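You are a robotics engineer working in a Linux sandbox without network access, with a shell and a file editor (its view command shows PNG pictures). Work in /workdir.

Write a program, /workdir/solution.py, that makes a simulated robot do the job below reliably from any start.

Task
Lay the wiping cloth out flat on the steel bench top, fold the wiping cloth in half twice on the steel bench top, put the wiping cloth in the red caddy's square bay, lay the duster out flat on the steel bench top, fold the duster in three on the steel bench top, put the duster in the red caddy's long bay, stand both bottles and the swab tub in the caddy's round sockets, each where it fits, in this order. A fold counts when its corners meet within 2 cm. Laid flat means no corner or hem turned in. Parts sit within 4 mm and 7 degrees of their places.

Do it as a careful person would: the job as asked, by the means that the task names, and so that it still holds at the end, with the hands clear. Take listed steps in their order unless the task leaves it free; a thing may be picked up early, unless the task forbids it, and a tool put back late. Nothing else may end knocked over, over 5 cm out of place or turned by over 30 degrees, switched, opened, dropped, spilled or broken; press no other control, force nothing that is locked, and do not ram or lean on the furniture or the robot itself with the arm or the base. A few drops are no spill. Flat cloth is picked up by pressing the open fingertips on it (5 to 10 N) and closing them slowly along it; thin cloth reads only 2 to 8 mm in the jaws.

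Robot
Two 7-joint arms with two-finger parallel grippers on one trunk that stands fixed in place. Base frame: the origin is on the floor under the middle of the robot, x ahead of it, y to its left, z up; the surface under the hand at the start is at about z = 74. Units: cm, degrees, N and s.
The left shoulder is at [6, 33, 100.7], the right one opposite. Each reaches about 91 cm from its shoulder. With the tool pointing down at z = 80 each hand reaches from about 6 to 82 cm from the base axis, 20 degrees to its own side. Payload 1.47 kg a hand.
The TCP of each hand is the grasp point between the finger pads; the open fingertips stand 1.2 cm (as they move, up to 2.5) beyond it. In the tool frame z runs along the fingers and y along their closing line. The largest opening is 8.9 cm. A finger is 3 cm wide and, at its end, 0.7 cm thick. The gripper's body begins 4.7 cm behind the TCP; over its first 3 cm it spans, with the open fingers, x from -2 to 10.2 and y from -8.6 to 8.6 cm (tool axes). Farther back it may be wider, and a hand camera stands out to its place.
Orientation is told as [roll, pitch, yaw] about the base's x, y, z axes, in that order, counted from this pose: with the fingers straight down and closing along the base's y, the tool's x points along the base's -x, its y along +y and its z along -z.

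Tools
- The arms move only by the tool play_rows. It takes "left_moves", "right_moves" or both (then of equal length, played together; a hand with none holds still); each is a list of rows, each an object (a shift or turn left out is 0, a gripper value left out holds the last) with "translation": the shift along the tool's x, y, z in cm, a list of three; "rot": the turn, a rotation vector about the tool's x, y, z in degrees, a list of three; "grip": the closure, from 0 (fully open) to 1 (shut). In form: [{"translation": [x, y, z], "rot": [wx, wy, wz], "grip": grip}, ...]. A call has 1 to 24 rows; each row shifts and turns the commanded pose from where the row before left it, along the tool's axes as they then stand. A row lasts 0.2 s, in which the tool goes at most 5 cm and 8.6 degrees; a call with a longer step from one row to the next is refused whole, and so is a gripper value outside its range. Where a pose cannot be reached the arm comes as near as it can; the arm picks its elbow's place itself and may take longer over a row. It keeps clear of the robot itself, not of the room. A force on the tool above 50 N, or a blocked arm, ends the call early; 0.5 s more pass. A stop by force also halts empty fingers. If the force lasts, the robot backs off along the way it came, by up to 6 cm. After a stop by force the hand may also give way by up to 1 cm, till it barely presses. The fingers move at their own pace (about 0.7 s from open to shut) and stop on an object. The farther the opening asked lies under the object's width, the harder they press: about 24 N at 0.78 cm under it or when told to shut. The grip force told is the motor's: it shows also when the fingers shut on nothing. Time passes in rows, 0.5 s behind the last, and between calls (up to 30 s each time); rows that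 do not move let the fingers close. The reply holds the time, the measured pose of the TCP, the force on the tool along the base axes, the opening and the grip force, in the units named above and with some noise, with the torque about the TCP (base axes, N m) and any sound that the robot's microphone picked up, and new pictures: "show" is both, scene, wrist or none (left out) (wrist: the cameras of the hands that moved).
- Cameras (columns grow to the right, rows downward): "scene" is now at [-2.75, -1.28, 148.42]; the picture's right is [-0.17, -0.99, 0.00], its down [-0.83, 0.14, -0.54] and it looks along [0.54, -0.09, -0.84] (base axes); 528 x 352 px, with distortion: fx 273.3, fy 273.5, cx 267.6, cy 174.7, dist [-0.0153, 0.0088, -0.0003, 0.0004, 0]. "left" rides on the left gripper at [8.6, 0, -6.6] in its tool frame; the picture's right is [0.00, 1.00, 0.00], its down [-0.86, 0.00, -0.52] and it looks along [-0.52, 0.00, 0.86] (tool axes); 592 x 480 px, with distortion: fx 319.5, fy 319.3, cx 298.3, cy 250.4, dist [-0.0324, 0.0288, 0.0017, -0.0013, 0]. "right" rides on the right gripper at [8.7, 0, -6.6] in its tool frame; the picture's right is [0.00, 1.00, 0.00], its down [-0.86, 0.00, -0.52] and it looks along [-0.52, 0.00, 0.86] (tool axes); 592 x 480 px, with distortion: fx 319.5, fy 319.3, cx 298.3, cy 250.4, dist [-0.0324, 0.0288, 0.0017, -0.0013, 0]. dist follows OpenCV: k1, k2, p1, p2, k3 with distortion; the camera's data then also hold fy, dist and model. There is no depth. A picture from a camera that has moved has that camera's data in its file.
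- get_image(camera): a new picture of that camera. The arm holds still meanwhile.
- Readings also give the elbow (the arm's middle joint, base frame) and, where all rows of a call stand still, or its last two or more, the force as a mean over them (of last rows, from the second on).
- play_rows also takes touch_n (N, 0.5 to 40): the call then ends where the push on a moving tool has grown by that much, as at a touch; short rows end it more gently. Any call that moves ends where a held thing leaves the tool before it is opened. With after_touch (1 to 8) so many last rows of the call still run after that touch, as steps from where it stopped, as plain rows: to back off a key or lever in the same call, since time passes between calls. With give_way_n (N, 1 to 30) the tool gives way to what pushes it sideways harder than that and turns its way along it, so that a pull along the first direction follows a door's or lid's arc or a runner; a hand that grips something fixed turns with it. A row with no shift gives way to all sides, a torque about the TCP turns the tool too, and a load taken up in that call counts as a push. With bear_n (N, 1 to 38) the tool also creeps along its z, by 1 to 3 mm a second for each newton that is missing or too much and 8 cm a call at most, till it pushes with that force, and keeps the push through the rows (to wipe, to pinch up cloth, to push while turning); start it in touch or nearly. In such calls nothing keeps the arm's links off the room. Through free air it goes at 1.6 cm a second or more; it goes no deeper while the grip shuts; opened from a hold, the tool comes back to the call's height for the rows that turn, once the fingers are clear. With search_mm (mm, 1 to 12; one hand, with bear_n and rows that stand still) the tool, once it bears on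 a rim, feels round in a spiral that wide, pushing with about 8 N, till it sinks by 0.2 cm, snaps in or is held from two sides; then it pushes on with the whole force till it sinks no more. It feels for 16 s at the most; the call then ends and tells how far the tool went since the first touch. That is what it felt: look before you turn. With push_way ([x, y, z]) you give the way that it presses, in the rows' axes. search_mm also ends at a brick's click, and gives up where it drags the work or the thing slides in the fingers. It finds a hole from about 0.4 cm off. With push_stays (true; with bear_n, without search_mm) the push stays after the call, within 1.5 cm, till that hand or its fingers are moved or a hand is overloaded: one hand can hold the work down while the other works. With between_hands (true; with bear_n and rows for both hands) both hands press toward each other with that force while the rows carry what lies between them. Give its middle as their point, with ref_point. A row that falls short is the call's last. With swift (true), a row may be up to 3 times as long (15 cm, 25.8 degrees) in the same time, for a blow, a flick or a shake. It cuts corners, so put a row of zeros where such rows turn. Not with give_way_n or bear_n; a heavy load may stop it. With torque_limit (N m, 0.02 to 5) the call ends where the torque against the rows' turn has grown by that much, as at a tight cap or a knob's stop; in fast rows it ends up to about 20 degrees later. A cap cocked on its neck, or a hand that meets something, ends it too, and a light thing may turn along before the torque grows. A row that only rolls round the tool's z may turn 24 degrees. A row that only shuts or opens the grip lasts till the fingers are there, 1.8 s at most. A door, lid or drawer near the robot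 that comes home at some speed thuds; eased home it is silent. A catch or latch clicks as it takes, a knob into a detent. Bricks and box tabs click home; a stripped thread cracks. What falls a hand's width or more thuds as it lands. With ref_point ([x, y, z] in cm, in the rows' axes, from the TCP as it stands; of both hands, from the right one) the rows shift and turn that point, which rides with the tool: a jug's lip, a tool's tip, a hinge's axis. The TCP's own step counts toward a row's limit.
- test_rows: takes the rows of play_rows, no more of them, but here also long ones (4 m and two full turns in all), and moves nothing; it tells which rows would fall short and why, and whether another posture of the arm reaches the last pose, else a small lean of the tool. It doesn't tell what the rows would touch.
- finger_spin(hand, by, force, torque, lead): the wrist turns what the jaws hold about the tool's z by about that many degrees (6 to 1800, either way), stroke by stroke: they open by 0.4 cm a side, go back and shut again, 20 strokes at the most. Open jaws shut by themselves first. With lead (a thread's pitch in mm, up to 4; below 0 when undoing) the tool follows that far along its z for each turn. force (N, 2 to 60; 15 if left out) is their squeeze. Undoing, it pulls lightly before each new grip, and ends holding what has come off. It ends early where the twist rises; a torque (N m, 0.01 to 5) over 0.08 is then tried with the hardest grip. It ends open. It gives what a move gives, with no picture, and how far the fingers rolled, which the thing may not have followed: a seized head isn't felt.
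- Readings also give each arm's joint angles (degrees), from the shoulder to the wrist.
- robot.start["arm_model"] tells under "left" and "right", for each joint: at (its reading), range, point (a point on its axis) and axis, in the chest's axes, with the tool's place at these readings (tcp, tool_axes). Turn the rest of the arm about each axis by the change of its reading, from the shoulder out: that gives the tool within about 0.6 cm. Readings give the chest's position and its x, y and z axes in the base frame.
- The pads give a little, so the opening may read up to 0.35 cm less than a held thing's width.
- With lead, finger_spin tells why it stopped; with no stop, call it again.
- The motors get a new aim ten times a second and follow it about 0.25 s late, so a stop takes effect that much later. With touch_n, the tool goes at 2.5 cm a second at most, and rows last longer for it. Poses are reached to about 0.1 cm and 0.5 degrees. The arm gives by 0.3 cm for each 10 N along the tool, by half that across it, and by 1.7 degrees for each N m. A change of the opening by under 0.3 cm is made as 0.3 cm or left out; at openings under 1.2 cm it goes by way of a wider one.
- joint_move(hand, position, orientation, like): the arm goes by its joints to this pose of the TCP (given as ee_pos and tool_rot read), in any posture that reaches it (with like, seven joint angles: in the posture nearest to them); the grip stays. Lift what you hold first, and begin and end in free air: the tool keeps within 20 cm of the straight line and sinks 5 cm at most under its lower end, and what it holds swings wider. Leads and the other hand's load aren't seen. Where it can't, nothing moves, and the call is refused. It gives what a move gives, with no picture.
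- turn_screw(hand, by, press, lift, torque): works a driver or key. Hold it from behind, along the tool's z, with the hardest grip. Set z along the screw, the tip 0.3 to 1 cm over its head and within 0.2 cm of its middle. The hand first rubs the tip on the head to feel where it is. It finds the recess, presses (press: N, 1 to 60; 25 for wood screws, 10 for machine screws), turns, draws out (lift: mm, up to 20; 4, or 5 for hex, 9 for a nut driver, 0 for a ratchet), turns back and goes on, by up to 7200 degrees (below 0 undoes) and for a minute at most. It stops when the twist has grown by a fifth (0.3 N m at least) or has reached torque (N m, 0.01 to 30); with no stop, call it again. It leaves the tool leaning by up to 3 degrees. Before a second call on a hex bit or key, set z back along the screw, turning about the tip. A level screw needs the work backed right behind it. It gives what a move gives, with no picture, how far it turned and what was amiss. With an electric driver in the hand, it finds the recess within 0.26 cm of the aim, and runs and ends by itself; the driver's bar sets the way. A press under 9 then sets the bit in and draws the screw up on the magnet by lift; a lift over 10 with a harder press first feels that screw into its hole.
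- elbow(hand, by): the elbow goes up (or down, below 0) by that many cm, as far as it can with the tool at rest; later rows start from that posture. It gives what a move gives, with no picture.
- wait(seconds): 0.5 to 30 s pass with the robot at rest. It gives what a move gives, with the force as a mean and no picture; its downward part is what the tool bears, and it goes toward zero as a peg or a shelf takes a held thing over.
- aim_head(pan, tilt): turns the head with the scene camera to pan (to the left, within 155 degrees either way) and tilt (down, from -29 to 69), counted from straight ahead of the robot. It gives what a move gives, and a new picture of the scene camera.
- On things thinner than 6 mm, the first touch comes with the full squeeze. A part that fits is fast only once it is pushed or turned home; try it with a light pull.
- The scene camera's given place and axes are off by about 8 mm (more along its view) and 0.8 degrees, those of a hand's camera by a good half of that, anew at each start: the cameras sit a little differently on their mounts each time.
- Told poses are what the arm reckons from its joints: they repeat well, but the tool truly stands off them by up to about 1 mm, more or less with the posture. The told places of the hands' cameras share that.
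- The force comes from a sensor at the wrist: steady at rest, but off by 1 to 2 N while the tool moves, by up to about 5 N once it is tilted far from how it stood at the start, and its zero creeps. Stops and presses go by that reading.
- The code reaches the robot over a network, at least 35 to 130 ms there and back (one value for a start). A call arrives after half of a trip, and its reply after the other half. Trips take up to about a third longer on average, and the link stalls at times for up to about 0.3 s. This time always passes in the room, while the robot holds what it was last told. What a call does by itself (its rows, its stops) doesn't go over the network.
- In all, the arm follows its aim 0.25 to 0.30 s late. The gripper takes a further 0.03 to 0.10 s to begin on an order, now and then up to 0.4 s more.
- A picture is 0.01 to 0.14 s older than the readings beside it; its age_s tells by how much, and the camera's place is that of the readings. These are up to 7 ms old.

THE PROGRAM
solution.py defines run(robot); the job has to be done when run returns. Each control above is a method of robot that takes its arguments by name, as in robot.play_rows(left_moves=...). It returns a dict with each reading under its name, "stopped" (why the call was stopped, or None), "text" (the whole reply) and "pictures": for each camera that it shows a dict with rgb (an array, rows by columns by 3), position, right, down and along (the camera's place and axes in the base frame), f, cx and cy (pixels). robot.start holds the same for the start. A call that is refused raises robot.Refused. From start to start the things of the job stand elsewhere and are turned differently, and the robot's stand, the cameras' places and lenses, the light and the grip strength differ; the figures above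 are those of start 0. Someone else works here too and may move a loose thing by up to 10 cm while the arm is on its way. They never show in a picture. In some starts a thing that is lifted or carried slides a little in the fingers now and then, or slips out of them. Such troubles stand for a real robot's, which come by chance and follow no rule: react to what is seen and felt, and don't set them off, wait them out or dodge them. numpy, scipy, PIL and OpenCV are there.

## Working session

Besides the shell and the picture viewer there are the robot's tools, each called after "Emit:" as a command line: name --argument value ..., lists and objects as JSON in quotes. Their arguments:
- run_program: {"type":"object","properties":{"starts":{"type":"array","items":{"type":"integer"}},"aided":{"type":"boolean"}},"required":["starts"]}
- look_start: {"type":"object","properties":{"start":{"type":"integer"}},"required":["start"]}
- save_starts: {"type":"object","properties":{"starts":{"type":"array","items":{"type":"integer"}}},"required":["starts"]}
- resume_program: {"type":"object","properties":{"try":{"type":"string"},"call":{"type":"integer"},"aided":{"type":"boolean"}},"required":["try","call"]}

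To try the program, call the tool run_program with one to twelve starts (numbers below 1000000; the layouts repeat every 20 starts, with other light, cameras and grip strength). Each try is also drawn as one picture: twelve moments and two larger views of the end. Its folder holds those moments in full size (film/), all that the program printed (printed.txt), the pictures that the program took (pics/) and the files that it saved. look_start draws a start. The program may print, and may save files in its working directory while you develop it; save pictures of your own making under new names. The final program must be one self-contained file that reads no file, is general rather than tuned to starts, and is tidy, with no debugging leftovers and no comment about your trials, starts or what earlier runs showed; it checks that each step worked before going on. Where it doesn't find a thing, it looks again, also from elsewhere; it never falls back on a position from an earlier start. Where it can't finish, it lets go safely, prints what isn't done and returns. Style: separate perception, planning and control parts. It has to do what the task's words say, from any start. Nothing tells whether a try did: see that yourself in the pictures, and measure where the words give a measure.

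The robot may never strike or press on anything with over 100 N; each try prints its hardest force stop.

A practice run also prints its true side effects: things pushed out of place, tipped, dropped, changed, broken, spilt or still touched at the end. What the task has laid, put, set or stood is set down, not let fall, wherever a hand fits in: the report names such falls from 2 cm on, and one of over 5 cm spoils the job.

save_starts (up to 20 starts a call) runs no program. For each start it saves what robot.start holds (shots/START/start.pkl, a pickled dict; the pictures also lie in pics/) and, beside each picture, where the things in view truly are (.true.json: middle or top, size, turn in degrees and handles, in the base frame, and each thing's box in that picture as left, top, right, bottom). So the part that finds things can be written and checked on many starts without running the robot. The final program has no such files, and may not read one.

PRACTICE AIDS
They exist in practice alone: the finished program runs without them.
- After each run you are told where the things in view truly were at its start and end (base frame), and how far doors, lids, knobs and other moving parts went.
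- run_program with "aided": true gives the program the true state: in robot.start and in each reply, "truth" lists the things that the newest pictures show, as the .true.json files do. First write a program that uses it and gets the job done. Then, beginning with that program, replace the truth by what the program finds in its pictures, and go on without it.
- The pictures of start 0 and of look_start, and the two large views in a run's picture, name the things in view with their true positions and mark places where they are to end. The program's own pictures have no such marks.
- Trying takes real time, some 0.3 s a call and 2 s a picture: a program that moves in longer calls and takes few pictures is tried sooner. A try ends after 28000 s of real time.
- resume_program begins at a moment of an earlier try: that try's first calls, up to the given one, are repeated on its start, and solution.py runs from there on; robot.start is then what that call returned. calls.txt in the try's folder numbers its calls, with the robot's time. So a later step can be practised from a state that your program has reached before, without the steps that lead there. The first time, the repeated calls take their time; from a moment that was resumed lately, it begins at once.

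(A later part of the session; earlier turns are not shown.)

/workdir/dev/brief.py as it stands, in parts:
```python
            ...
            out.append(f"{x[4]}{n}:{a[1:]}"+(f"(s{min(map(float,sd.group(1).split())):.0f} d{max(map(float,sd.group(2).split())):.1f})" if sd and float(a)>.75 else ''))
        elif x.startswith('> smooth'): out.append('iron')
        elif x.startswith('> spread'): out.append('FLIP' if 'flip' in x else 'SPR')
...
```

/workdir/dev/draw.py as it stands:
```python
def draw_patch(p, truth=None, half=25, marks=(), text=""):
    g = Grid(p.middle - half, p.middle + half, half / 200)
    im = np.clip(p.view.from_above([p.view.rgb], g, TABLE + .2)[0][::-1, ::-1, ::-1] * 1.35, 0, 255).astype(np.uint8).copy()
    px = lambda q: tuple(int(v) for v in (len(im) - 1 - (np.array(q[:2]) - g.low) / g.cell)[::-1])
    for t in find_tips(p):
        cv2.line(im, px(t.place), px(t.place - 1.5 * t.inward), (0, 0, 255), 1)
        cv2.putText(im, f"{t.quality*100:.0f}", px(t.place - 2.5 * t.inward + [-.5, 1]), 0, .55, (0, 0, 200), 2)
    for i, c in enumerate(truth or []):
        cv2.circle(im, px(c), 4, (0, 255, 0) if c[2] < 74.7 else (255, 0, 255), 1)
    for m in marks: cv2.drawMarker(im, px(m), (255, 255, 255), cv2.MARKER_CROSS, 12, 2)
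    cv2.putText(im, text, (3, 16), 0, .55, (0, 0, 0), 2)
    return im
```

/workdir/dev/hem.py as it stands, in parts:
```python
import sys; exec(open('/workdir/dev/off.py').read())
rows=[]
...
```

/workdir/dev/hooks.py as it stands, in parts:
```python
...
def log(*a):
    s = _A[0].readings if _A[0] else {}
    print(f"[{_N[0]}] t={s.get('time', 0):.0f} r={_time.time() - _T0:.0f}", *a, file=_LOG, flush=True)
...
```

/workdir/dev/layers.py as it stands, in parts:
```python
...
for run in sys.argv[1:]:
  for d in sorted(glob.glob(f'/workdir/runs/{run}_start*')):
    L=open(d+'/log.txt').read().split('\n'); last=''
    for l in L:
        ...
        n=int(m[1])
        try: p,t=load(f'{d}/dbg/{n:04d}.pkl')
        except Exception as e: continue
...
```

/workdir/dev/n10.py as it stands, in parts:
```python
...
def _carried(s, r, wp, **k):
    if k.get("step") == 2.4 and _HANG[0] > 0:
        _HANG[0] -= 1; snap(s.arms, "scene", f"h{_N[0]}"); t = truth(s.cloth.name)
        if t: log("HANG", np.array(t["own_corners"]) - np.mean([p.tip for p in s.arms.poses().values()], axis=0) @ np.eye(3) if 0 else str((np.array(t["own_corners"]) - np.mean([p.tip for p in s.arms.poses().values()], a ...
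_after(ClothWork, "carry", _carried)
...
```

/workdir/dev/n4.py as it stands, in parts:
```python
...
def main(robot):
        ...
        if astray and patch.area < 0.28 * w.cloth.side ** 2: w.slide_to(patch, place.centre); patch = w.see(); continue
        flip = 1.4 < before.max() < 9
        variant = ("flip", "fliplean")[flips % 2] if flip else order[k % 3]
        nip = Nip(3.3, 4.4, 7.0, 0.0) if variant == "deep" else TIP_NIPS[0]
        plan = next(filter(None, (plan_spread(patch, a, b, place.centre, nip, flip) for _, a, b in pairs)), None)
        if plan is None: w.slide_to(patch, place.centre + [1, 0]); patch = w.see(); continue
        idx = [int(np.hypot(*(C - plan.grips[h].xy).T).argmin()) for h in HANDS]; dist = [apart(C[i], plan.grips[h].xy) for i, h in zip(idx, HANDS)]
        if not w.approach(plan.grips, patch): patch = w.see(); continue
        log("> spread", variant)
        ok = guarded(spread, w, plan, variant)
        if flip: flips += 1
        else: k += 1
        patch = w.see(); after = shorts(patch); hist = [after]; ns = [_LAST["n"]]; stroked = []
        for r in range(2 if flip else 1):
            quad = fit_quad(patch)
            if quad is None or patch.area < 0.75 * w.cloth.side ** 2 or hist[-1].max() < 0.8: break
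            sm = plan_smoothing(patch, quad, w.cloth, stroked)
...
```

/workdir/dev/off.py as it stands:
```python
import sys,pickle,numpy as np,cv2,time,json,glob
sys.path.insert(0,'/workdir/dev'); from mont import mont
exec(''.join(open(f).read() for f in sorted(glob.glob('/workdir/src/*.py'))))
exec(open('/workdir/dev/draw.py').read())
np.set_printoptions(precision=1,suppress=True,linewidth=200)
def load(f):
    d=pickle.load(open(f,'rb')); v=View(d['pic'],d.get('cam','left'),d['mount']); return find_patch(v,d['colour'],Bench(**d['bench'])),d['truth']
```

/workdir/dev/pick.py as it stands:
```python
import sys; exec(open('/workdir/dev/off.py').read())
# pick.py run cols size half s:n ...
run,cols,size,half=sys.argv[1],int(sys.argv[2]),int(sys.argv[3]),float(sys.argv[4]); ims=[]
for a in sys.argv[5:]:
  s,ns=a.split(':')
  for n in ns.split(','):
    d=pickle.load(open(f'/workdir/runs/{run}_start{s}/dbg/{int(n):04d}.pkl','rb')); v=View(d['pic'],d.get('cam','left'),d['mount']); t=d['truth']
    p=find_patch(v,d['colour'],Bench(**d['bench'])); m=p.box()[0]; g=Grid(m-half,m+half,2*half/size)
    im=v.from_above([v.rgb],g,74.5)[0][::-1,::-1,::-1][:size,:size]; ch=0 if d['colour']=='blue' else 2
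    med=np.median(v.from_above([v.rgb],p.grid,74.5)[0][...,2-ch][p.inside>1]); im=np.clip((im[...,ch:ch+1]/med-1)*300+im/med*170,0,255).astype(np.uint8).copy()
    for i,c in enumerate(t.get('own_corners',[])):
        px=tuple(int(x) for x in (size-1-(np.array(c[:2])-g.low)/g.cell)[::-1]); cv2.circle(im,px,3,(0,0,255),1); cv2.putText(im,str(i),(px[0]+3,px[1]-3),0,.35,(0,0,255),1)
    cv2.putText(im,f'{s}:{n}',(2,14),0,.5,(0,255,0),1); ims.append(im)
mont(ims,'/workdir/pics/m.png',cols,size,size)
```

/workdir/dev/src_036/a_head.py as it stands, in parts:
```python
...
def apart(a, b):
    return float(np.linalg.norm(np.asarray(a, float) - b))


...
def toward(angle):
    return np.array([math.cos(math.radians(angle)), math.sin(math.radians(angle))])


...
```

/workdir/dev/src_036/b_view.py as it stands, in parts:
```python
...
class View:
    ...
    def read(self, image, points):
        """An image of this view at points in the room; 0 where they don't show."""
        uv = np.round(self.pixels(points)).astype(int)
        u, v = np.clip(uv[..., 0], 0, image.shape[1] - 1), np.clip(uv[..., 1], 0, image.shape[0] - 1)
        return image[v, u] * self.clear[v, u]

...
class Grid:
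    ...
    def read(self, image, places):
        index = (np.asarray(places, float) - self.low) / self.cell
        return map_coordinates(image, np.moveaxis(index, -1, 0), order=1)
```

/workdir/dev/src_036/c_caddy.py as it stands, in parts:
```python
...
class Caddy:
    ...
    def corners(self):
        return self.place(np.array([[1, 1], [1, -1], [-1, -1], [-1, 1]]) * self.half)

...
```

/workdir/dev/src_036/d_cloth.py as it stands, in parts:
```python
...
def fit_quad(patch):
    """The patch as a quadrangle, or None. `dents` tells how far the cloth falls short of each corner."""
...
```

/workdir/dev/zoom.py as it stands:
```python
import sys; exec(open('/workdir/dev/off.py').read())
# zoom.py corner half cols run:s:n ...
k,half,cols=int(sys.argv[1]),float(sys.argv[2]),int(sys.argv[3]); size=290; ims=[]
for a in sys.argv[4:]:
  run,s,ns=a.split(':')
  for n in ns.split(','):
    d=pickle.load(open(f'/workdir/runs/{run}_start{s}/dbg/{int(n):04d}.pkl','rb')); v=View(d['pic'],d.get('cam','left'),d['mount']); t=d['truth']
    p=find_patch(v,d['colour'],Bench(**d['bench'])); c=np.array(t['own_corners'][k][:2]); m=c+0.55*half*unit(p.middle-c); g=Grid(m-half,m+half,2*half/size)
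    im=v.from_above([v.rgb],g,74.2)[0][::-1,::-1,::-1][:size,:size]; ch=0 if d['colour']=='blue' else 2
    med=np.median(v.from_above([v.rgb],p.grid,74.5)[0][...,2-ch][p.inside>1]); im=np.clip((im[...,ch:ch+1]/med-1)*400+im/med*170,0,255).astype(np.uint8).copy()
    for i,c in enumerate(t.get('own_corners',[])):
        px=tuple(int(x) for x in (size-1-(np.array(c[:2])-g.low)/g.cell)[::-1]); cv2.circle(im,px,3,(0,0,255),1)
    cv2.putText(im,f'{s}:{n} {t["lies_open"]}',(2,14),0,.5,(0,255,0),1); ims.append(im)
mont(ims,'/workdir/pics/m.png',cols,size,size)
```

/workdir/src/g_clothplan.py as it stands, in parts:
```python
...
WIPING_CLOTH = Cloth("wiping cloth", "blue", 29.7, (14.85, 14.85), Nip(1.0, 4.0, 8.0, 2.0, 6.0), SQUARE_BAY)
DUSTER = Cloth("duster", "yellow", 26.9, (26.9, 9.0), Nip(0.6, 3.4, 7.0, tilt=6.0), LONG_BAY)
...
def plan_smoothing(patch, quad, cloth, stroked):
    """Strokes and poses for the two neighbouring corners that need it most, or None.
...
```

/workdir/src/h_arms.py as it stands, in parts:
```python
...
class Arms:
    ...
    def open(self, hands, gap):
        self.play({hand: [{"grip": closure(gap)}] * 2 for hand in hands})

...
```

View /workdir/pics/m1.png

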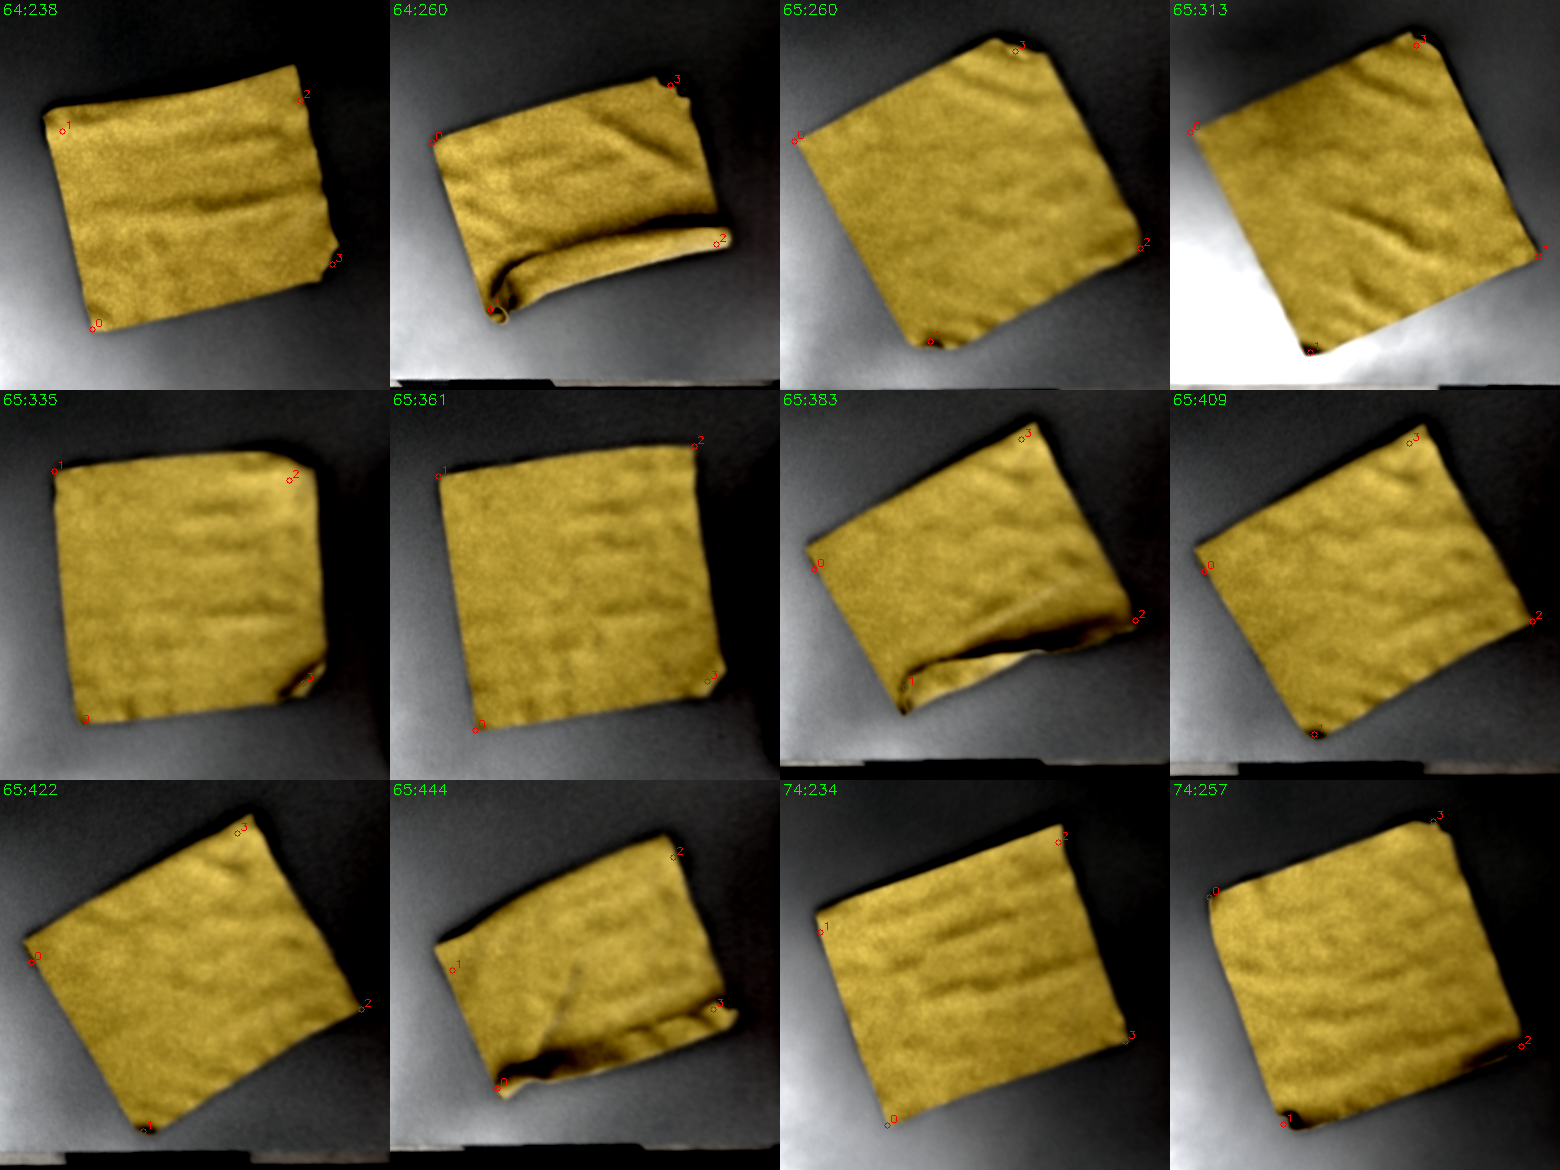

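```bash
cd /workdir && cat > dev/irons.py <<'E'
import re,os
exec(open('/workdir/dev/off.py').read())
run=sys.argv[1]; colour=sys.argv[2]; cloth=DUSTER if colour=='yellow' else WIPING_CLOTH
def info(d,n):
    p,t=load(f'{d}/dbg/{n:04d}.pkl'); q=fit_quad(p)
    if q is None or not t: return None
    C=np.array(t['own_corners']); k=[int(np.hypot(*(q.corners-c[:2]).T).argmin()) for c in C]
    return p,q,k,np.array([apart(q.corners[j],c[:2]) for j,c in zip(k,C)]),C[:,2]-74
for d in sorted(glob.glob(f'/workdir/runs/{run}_start*')):
    last=None; pend=None; stroked=[]
    for l in open(d+'/log.txt'):
        m=re.match(r'\[(\d+)\] t=\d+ r=\d+ (.*)',l)
        if not m: continue
        n,x=int(m[1]),m[2]
        if x.startswith('SEE '+colour):
            if pend:
                a,b=info(d,pend),info(d,n)
                if a and b:
                    pl=plan_smoothing(a[0],a[1],cloth,stroked)
                    if pl:
                        for s in pl[0].values():
                            j=int(np.hypot(*(a[1].corners-s.corner).T).argmin()); stroked.append(s.corner)
                            if j in a[2]:
                                i=a[2].index(j)
                                if a[3][i]>1.3 or b[3][i]>1.3: print(d[-2:],pend,n,'c',i,f'inset {apart(s.start,s.corner):.1f} dent {a[1].dents[j]:.1f} off {a[3][i]:.1f} z {a[4][i]:.1f} -> dent {b[1].dents[b[2][i]]:.1f} off {b[3][i]:.1f} z {b[4][i]:.1f}')
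            last=n; pend=None
        elif x.startswith('> smooth'): pend=last
        elif x.startswith('> spread'): stroked=[]; 
E
python3 dev/irons.py 037 yellow 2>&1 | sort -k11,11n | head -120
```

```text
73 263 276 c 2 inset 6.0 dent 0.2 off 0.3 z 0.1 -> dent 0.2 off 1.5 z 0.1
65 491 502 c 3 inset 7.8 dent 0.4 off 1.1 z 0.1 -> dent 0.5 off 1.4 z 0.1
65 467 478 c 0 inset 7.7 dent 1.0 off 1.3 z 2.1 -> dent 0.3 off 0.3 z 0.7
68 481 494 c 2 inset 6.0 dent 0.1 off 1.3 z 0.1 -> dent 0.2 off 1.0 z 0.1
74 270 278 c 3 inset 6.0 dent 1.1 off 1.3 z 0.7 -> dent 0.2 off 0.5 z 0.6
73 417 425 c 3 inset 6.0 dent 1.0 off 1.4 z 0.1 -> dent 0.2 off 0.1 z 0.1
74 208 221 c 3 inset 6.8 dent 1.1 off 1.4 z 0.8 -> dent 0.3 off 0.6 z 0.6
73 227 235 c 3 inset 6.0 dent 1.0 off 1.5 z 0.9 -> dent 0.4 off 0.7 z 1.0
73 276 289 c 2 inset 6.0 dent 0.2 off 1.5 z 0.1 -> dent 0.1 off 0.6 z 0.1
73 447 460 c 0 inset 6.8 dent 0.5 off 1.5 z 1.2 -> dent 0.7 off 0.9 z 0.8
74 257 270 c 1 inset 6.0 dent 1.1 off 1.5 z 2.0 -> dent 0.5 off 0.9 z 1.3
65 467 478 c 3 inset 7.4 dent 0.8 off 1.6 z 0.1 -> dent 0.5 off 1.3 z 0.1
64 217 225 c 3 inset 6.2 dent 2.0 off 1.7 z 0.1 -> dent 1.8 off 1.8 z 0.1
67 406 419 c 3 inset 6.0 dent 0.9 off 1.7 z 0.1 -> dent 0.3 off 1.1 z 0.1
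73 503 516 c 3 inset 8.1 dent 1.8 off 1.8 z 0.9 -> dent 2.2 off 2.6 z 1.4
73 468 479 c 2 inset 9.1 dent 0.1 off 1.9 z 0.1 -> dent 0.2 off 2.1 z 0.1
65 396 409 c 1 inset 6.8 dent 1.4 off 2.0 z 1.1 -> dent 0.8 off 1.1 z 1.6
68 421 434 c 0 inset 7.6 dent 0.0 off 2.0 z 0.9 -> dent 0.0 off 2.0 z 0.5
68 447 460 c 0 inset 7.4 dent 0.0 off 2.0 z 0.5 -> dent 0.0 off 2.0 z 0.5
68 481 494 c 3 inset 6.4 dent 2.1 off 2.0 z 0.1 -> dent 0.6 off 0.5 z 0.1
73 263 276 c 3 inset 6.0 dent 1.8 off 2.0 z 0.5 -> dent 0.8 off 1.6 z 0.1
68 219 232 c 2 inset 6.0 dent 1.3 off 2.1 z 1.3 -> dent 0.6 off 1.1 z 1.0
73 460 468 c 2 inset 10.0 dent 0.0 off 2.1 z 0.1 -> dent 0.1 off 1.9 z 0.1
73 495 503 c 2 inset 8.7 dent 0.1 off 2.1 z 0.1 -> dent 0.1 off 2.2 z 0.1
65 478 491 c 2 inset 7.4 dent 0.4 off 2.2 z 0.1 -> dent 0.0 off 2.3 z 0.1
67 272 280 c 3 inset 6.0 dent 1.0 off 2.2 z 1.4 -> dent 0.0 off 0.5 z 1.2
67 457 470 c 2 inset 7.3 dent 0.0 off 2.2 z 3.7 -> dent 0.7 off 0.6 z 0.3
67 470 483 c 3 inset 6.0 dent 1.4 off 2.2 z 2.0 -> dent 1.3 off 2.6 z 2.0
73 406 417 c 1 inset 8.3 dent 0.0 off 2.2 z 0.5 -> dent 2.2 off 4.2 z 0.8
64 217 225 c 2 inset 8.8 dent 0.0 off 2.3 z 0.1 -> dent 0.0 off 3.2 z 0.2
68 301 309 c 1 inset 6.0 dent 1.2 off 2.3 z 2.1 -> dent 1.2 off 2.2 z 2.2
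68 507 518 c 1 inset 6.0 dent 0.9 off 2.3 z 0.1 -> dent 1.2 off 2.3 z 0.1
73 276 289 c 1 inset 6.0 dent 1.4 off 2.3 z 2.2 -> dent 1.2 off 2.2 z 2.2
73 447 460 c 3 inset 9.1 dent 0.9 off 2.3 z 0.8 -> dent 0.2 off 1.6 z 1.1
65 383 396 c 1 inset 11.0 dent 0.0 off 2.4 z 0.3 -> dent 1.4 off 2.0 z 1.1
68 330 343 c 0 inset 7.7 dent 0.0 off 2.4 z 2.8 -> dent 0.0 off 0.6 z 0.8
73 345 358 c 3 inset 6.8 dent 1.2 off 2.4 z 0.1 -> dent 0.0 off 1.4 z 0.1
73 516 529 c 2 inset 6.0 dent 0.2 off 2.4 z 0.1 -> dent 0.0 off 2.0 z 0.1
65 302 310 c 3 inset 6.0 dent 1.1 off 2.6 z 2.1 -> dent 1.1 off 2.6 z 2.1
68 232 243 c 3 inset 6.0 dent 1.4 off 2.6 z 0.1 -> dent 1.5 off 2.8 z 0.1
73 516 529 c 3 inset 8.3 dent 2.2 off 2.6 z 1.4 -> dent 1.9 off 1.0 z 0.6
64 204 217 c 2 inset 8.8 dent 0.0 off 2.7 z 0.2 -> dent 0.0 off 2.3 z 0.1
67 259 272 c 1 inset 6.0 dent 1.9 off 2.7 z 1.7 -> dent 0.6 off 0.7 z 1.7
67 457 470 c 1 inset 11.0 dent 0.0 off 2.7 z 0.7 -> dent 1.6 off 2.9 z 0.4
68 494 507 c 1 inset 6.0 dent 1.5 off 2.7 z 0.1 -> dent 0.9 off 2.3 z 0.1
64 357 370 c 3 inset 6.2 dent 2.0 off 2.8 z 1.6 -> dent 0.6 off 0.8 z 1.0
65 281 289 c 3 inset 6.0 dent 1.2 off 2.8 z 1.1 -> dent 1.1 off 2.7 z 2.1
65 268 281 c 1 inset 6.0 dent 1.9 off 2.9 z 1.6 -> dent 0.8 off 1.0 z 1.6
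73 214 227 c 1 inset 6.2 dent 2.0 off 2.9 z 0.1 -> dent 1.6 off 3.3 z 0.2
73 406 417 c 2 inset 6.8 dent 0.8 off 2.9 z 0.5 -> dent 0.4 off 0.2 z 0.1
67 212 225 c 1 inset 6.2 dent 2.0 off 3.0 z 0.2 -> dent 1.9 off 3.1 z 0.2
67 395 406 c 1 inset 6.0 dent 1.5 off 3.0 z 0.1 -> dent 1.1 off 3.0 z 0.1
67 419 427 c 1 inset 6.0 dent 1.2 off 3.0 z 0.1 -> dent 1.4 off 3.2 z 0.1
68 275 288 c 1 inset 6.0 dent 1.9 off 3.0 z 0.4 -> dent 1.1 off 2.2 z 2.1
68 447 460 c 1 inset 6.8 dent 0.7 off 3.0 z 1.0 -> dent 0.5 off 2.6 z 1.9
65 218 231 c 3 inset 7.4 dent 2.6 off 3.1 z 0.8 -> dent 2.6 off 3.2 z 0.5
65 335 348 c 3 inset 6.1 dent 1.9 off 3.1 z 0.1 -> dent 1.1 off 2.2 z 0.1
67 225 238 c 1 inset 6.0 dent 1.9 off 3.1 z 0.2 -> dent 1.8 off 3.1 z 0.2
68 343 356 c 3 inset 6.0 dent 1.7 off 3.1 z 0.3 -> dent 1.7 off 3.2 z 0.3
73 345 358 c 0 inset 7.3 dent 0.9 off 3.1 z 0.1 -> dent 0.1 off 2.0 z 0.1
64 225 238 c 2 inset 8.1 dent 0.0 off 3.2 z 0.2 -> dent 0.0 off 3.1 z 0.4
67 427 435 c 1 inset 6.0 dent 1.4 off 3.2 z 0.1 -> dent 1.5 off 3.3 z 0.1
64 204 217 c 1 inset 6.8 dent 0.9 off 3.3 z 0.1 -> dent 0.6 off 3.2 z 0.1
64 225 238 c 1 inset 6.8 dent 0.8 off 3.3 z 0.1 -> dent 0.4 off 2.9 z 0.3
67 483 496 c 1 inset 6.7 dent 2.2 off 3.4 z 0.3 -> dent 1.8 off 3.4 z 0.7
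65 231 239 c 1 inset 6.0 dent 1.6 off 3.6 z 0.1 -> dent 1.5 off 3.5 z 0.1
68 219 232 c 1 inset 6.7 dent 2.3 off 3.6 z 0.9 -> dent 1.9 off 3.0 z 0.6
68 330 343 c 1 inset 7.7 dent 0.0 off 3.6 z 1.4 -> dent 2.0 off 4.1 z 0.3
73 255 263 c 1 inset 6.2 dent 2.0 off 3.6 z 0.9 -> dent 1.3 off 2.3 z 2.2
65 260 268 c 3 inset 7.8 dent 2.8 off 3.7 z 0.3 -> dent 1.3 off 2.8 z 1.1
73 393 406 c 1 inset 8.6 dent 0.3 off 3.8 z 0.6 -> dent 0.0 off 2.2 z 0.5
73 393 406 c 2 inset 8.0 dent 0.6 off 3.9 z 3.2 -> dent 0.8 off 2.9 z 0.5
73 332 345 c 1 inset 7.2 dent 2.1 off 4.0 z 0.3 -> dent 1.8 off 3.9 z 0.2
73 358 371 c 1 inset 7.5 dent 1.8 off 4.0 z 0.2 -> dent 1.7 off 4.0 z 0.2
68 434 447 c 3 inset 7.1 dent 2.0 off 4.1 z 0.3 -> dent 0.7 off 2.1 z 1.8
73 468 479 c 1 inset 6.3 dent 2.1 off 4.1 z 0.3 -> dent 2.1 off 4.3 z 0.3
68 421 434 c 1 inset 6.8 dent 1.8 off 4.3 z 0.5 -> dent 0.8 off 3.1 z 1.0
73 460 468 c 1 inset 7.1 dent 2.4 off 4.4 z 0.7 -> dent 2.1 off 4.1 z 0.3
65 335 348 c 2 inset 6.0 dent 1.8 off 4.5 z 0.1 -> dent 0.4 off 1.2 z 0.1
65 478 491 c 1 inset 8.0 dent 1.2 off 4.5 z 0.1 -> dent 0.3 off 4.2 z 0.1
73 495 503 c 1 inset 7.7 dent 2.8 off 4.8 z 0.3 -> dent 2.2 off 4.3 z 0.3
68 288 301 c 3 inset 6.8 dent 2.1 off 5.5 z 0.2 -> dent 1.4 off 3.0 z 0.8
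68 264 275 c 3 inset 6.8 dent 2.9 off 6.1 z 0.2 -> dent 2.3 off 5.5 z 0.2
```

```bash
cd /workdir && python3 dev/zoom.py 3 5 5 037:65:218,231,260,268,281,289,302,310,313,335 && cp pics/m.png pics/m1.png && python3 dev/zoom.py 1 5 5 037:68:264,275,288,301,309 037:73:235,255,263,276,289 && python3 -c "
from PIL import Image
a,b=Image.open('pics/m1.png'),Image.open('pics/m.png'); m=Image.new('RGB',(a.width,a.height+b.height)); m.paste(a,(0,0)); m.paste(b,(0,a.height)); m.save('pics/m1.png')"
```

```text
(no output)
```

View /workdir/pics/m1.png

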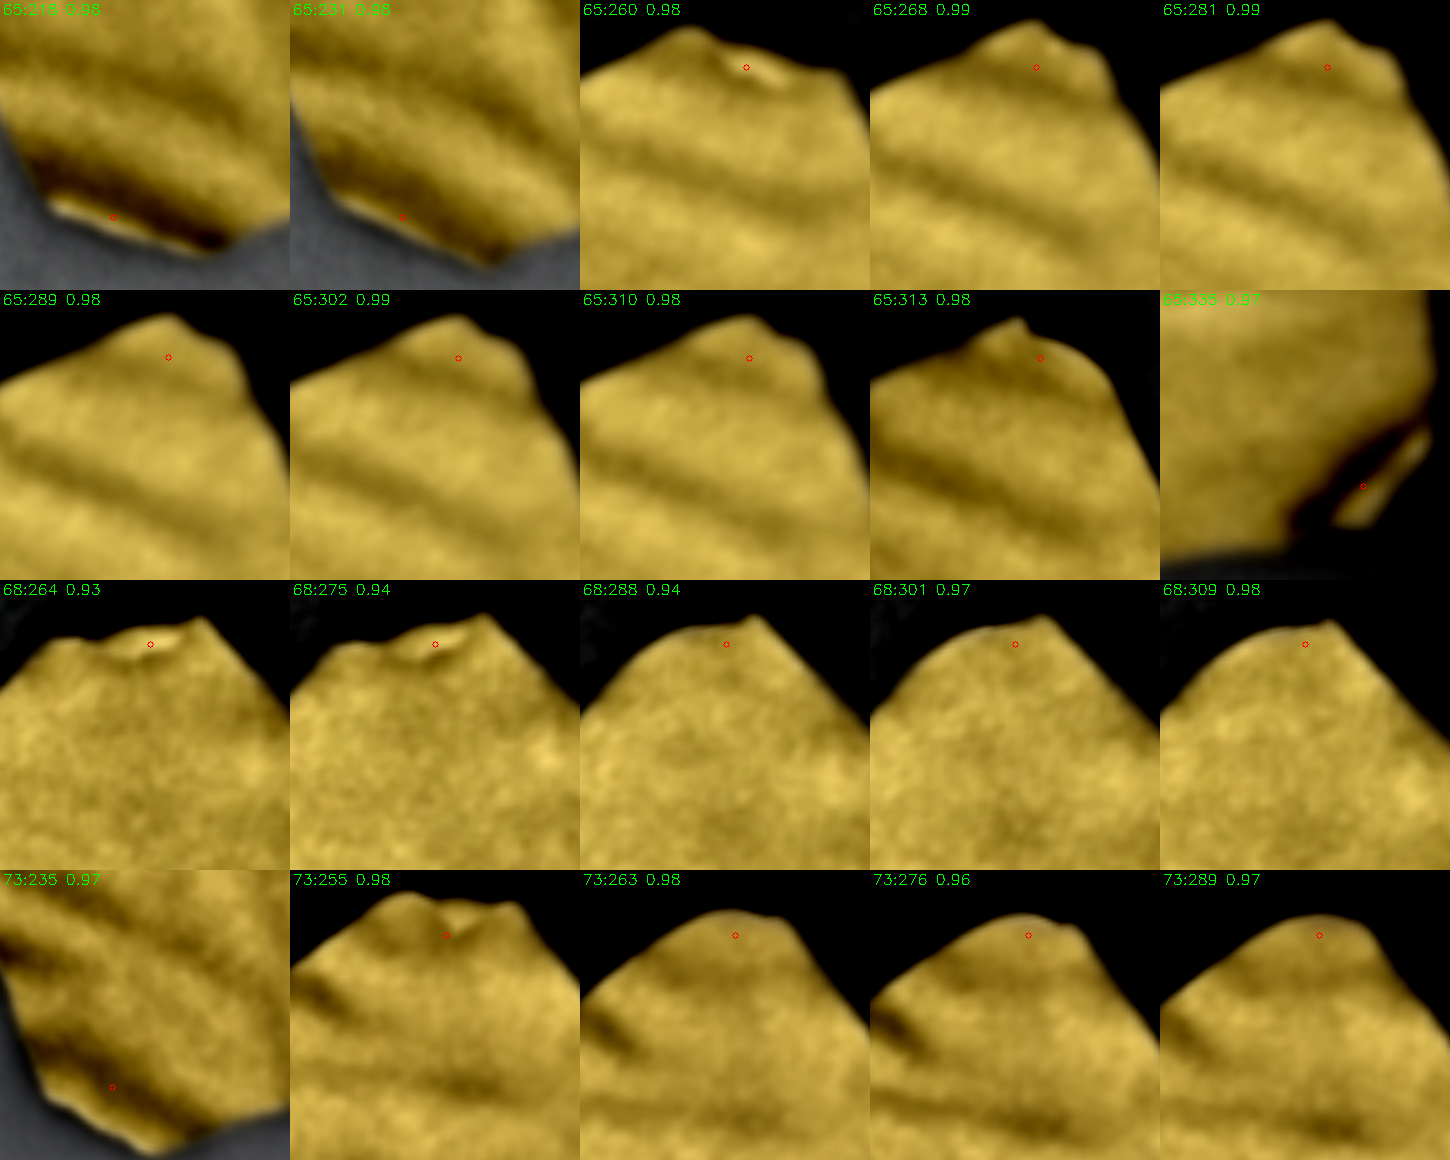

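```bash
cd /workdir; grep -h JUDGE runs/037_start{66,69,72}/log.txt | grep -v hang | cut -c1-150; python3 dev/pick.py 037 4 390 18 66:220,238,261,282 69:199,217,241,262 72:230,248,272,292 && cp pics/m.png pics/m1.png
```

```text
[238] t=514 r=761 JUDGE 0.61 pairs [29.2 28.1  2.6  0.4 29.5 27.8] z [0.2 0.1 0.1 0.1]
[261] t=578 r=916 JUDGE 0.37 pairs [1.2 2.6 2.3 0.5 1.4 2.3] z [0.7 0.6 0.2 1. ]
[282] t=621 r=1047 JUDGE 0.49 pairs [1.3 2.  2.4 0.7 1.  1.4] z [1.  1.  0.5 1.5]
[217] t=423 r=600 JUDGE 0.60 pairs [ 1.8  0.8 29.  29.8 29.7 29.1] z [1.8 0.1 0.6 0.5]
[241] t=475 r=777 JUDGE 1.03 pairs [1.8 0.5 1.9 0.9 2.2 0.8] z [0.1 1.  1.5 1.5]
[262] t=516 r=897 JUDGE 0.47 pairs [1.4 0.6 1.4 0.7 1.8 0.7] z [0.5 1.3 1.7 1.7]
[248] t=523 r=746 JUDGE 0.67 pairs [ 2.6  1.6 29.5 28.3 30.  27.8] z [0.1 0.1 0.1 1.2]
[272] t=577 r=930 JUDGE 0.75 pairs [2.  1.3 2.1 1.3 1.1 2.1] z [1.2 0.3 0.4 0.1]
[292] t=614 r=1007 JUDGE 1.18 pairs [1.4 1.7 1.8 1.3 0.8 2.3] z [1.5 0.7 0.8 0.5]
```

View /workdir/pics/m1.png

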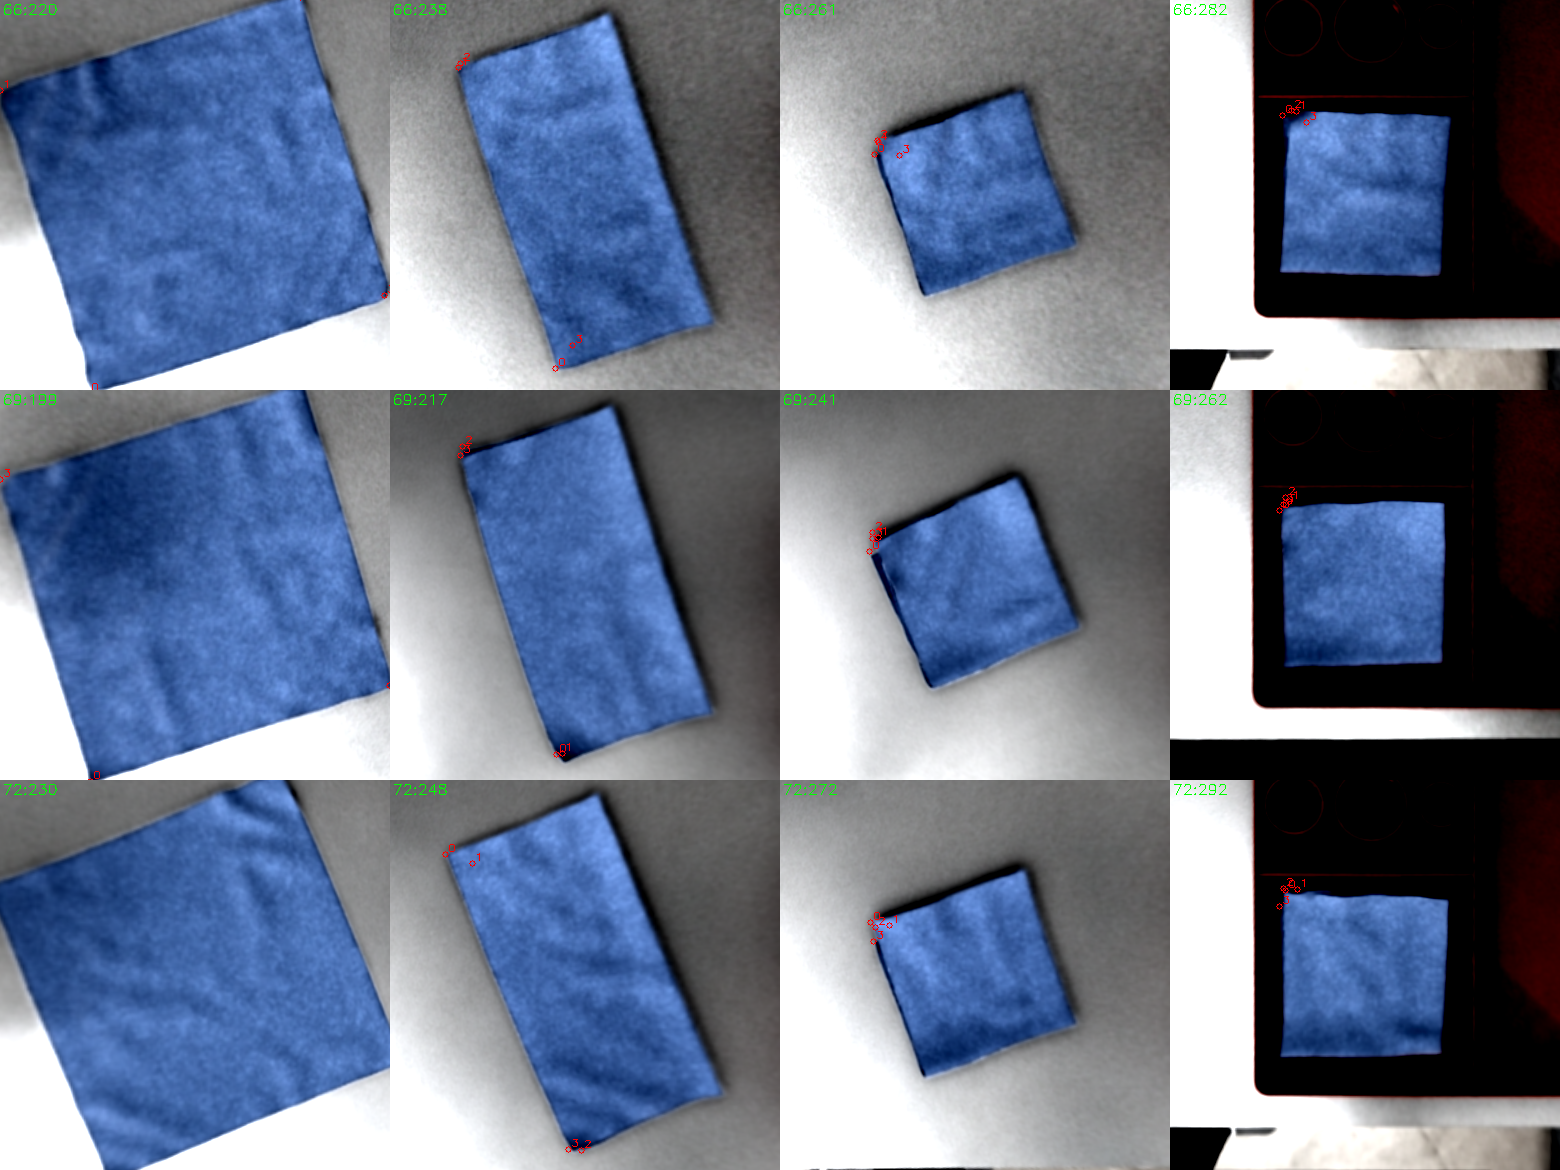

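```bash
cd /workdir && cat > dev/curls.py <<'E'
import re
exec(open('/workdir/dev/off.py').read())
for d in sorted(glob.glob('/workdir/runs/03[3467]_start*')):
    seq=[]; hist=''
    for l in open(d+'/log.txt'):
        m=re.match(r'\[(\d+)\] t=\d+ r=\d+ (.*)',l)
        if not m: continue
        n,x=int(m[1]),m[2]
        if x.startswith('> spread'): hist+='F' if 'flip' in x else 'S'
        if x.startswith('> smooth'): hist+='i'
        if x.startswith('FLAT blue'): seq=[last]; h=hist
        elif x.startswith('SEE blue'):
            last=n
            if seq and len(seq)<4: seq.append(n)
        if x.startswith(('IN BAY','RAISE','END','> push')) and seq:
            Cs=[np.array(pickle.load(open(f'{d}/dbg/{k:04d}.pkl','rb'))['truth']['own_corners']) for k in seq]
            C=Cs[0]; mid=C.mean(0); u,v=toward(20),toward(110); out=[]
            p,t=load(f'{d}/dbg/{seq[0]:04d}.pkl'); q=fit_quad(p)
            names={}
            for i,c in enumerate(C):
                names[('N','F')[int((c-mid)[:2]@u>0)]+('R','L')[int((c-mid)[:2]@v>0)]]=i
            if len(names)==4 and len(Cs)>1:
                s=' '.join(f"{k}{names[k]}:{np.hypot(*(q.corners-C[names[k]][:2]).T).min():.1f}/{C[names[k]][2]-74:.1f}" for k in ('FR','NR','FL','NL'))
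                D=lambda C,a,b:apart(C[names[a]][:2],C[names[b]][:2])
                r=f"| f1 F {D(Cs[1],'FR','FL'):.1f} N {D(Cs[1],'NR','NL'):.1f}"
                for C2 in Cs[2:]: r+=f" | {max(D(C2,a,b) for a in names for b in names):.1f}/{max(apart(a,b) for a in C2 for b in C2):.1f}"
                print(d[-11:],s,r,h[-14:])
            seq=[]
E
python3 dev/curls.py
```

```text
033_start40 FR2:0.4/0.1 NR1:0.3/0.1 FL3:0.5/0.1 NL0:0.2/0.1 | f1 F 0.9 N 0.9 | 2.0/2.0 | 5.1/5.1 Sii
033_start41 FR2:0.8/0.1 NR1:0.2/0.2 FL3:0.4/0.1 NL0:0.1/0.2 | f1 F 1.1 N 1.1 | 27.0/27.0 | 2.4/2.5 Si
033_start43 FR2:0.6/0.1 NR1:0.2/0.1 FL3:0.6/0.1 NL0:0.1/0.2 | f1 F 1.0 N 1.2 | 29.7/29.7 | 1.8/1.8 Si
033_start44 FR2:0.9/0.1 NR1:0.3/0.1 FL3:0.7/0.1 NL0:0.3/0.1 | f1 F 1.8 N 1.2 | 2.0/2.0 | 2.5/2.5 Si
033_start45 FR2:0.4/0.1 NR1:0.5/0.3 FL3:0.5/0.1 NL0:0.3/0.7 | f1 F 0.8 N 0.7 | 28.1/28.1 | 4.5/4.5 SSii
033_start46 FR2:0.8/0.9 NR1:0.1/0.1 FL3:0.4/0.1 NL0:0.3/0.2 | f1 F 1.2 N 0.9 | 5.6/5.6 Sii
033_start46 FR0:0.2/0.1 NR1:0.3/0.6 FL3:1.0/1.7 NL2:0.2/0.1 | f1 F 1.1 N 1.1 | 4.0/4.1 | 3.6/3.8 SiiSSSiiFii
033_start47 FR2:0.6/0.1 NR1:0.0/0.1 FL3:0.5/0.1 NL0:0.3/0.4 | f1 F 0.8 N 0.9 | 28.5/28.5 | 1.8/1.9 Si
033_start47 FR1:0.8/0.1 NR2:0.6/0.4 FL0:2.1/0.1 NL3:0.8/1.7 | f1 F 4.4 N 2.4 | 4.6/4.6 | 6.6/6.6 SiSSSSii
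033_start48 FR2:0.2/0.4 NR1:0.1/0.1 FL3:0.2/0.1 NL0:0.6/0.1 | f1 F 1.8 N 0.8 | 3.1/3.2 | 6.7/6.7 Sii
033_start49 FR2:0.7/0.1 NR1:0.2/0.1 FL3:0.4/0.1 NL0:0.2/0.2 | f1 F 2.5 N 1.0 | 28.9/29.0 | 29.7/29.7 Si
033_start50 FR2:0.6/0.1 NR1:0.2/0.1 FL3:0.4/0.1 NL0:0.3/0.3 | f1 F 1.1 N 0.9 | 7.3/7.3 Sii
033_start50 FR3:0.4/0.9 NR0:0.5/0.1 FL2:0.8/1.4 NL1:0.2/0.5 | f1 F 1.3 N 1.4 | 8.1/8.1 SiiSSSiiFi
033_start51 FR2:0.6/0.1 NR1:0.5/0.2 FL3:0.9/0.1 NL0:0.3/0.1 | f1 F 1.0 N 1.1 | 29.6/29.6 | 27.8/27.8 Si
036_start52 FR2:0.8/0.1 NR1:0.1/0.1 FL3:0.3/0.1 NL0:0.1/0.1 | f1 F 1.2 N 1.1 | 1.9/2.0 | 1.4/1.6 Si
036_start53 FR1:0.4/1.2 NR2:0.0/1.0 FL0:0.5/0.1 NL3:0.9/0.7 | f1 F 0.6 N 1.0 | 3.7/3.7 | 3.2/3.3 SiiFi
036_start54 FR0:0.4/0.1 NR1:0.4/0.2 FL3:1.1/1.8 NL2:0.6/0.4 | f1 F 1.4 N 0.2 | 2.0/2.5 SiiFiTraceback (most recent call last):
  File "/workdir/dev/curls.py", line 23, in <module>
    s=' '.join(f"{k}{names[k]}:{np.hypot(*(q.corners-C[names[k]][:2]).T).min():.1f}/{C[names[k]][2]-74:.1f}" for k in ('FR','NR','FL','NL'))
  File "/workdir/dev/curls.py", line 23, in <genexpr>
    s=' '.join(f"{k}{names[k]}:{np.hypot(*(q.corners-C[names[k]][:2]).T).min():.1f}/{C[names[k]][2]-74:.1f}" for k in ('FR','NR','FL','NL'))
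                                           ^^^^^^^^^
AttributeError: 'NoneType' object has no attribute 'corners'
```

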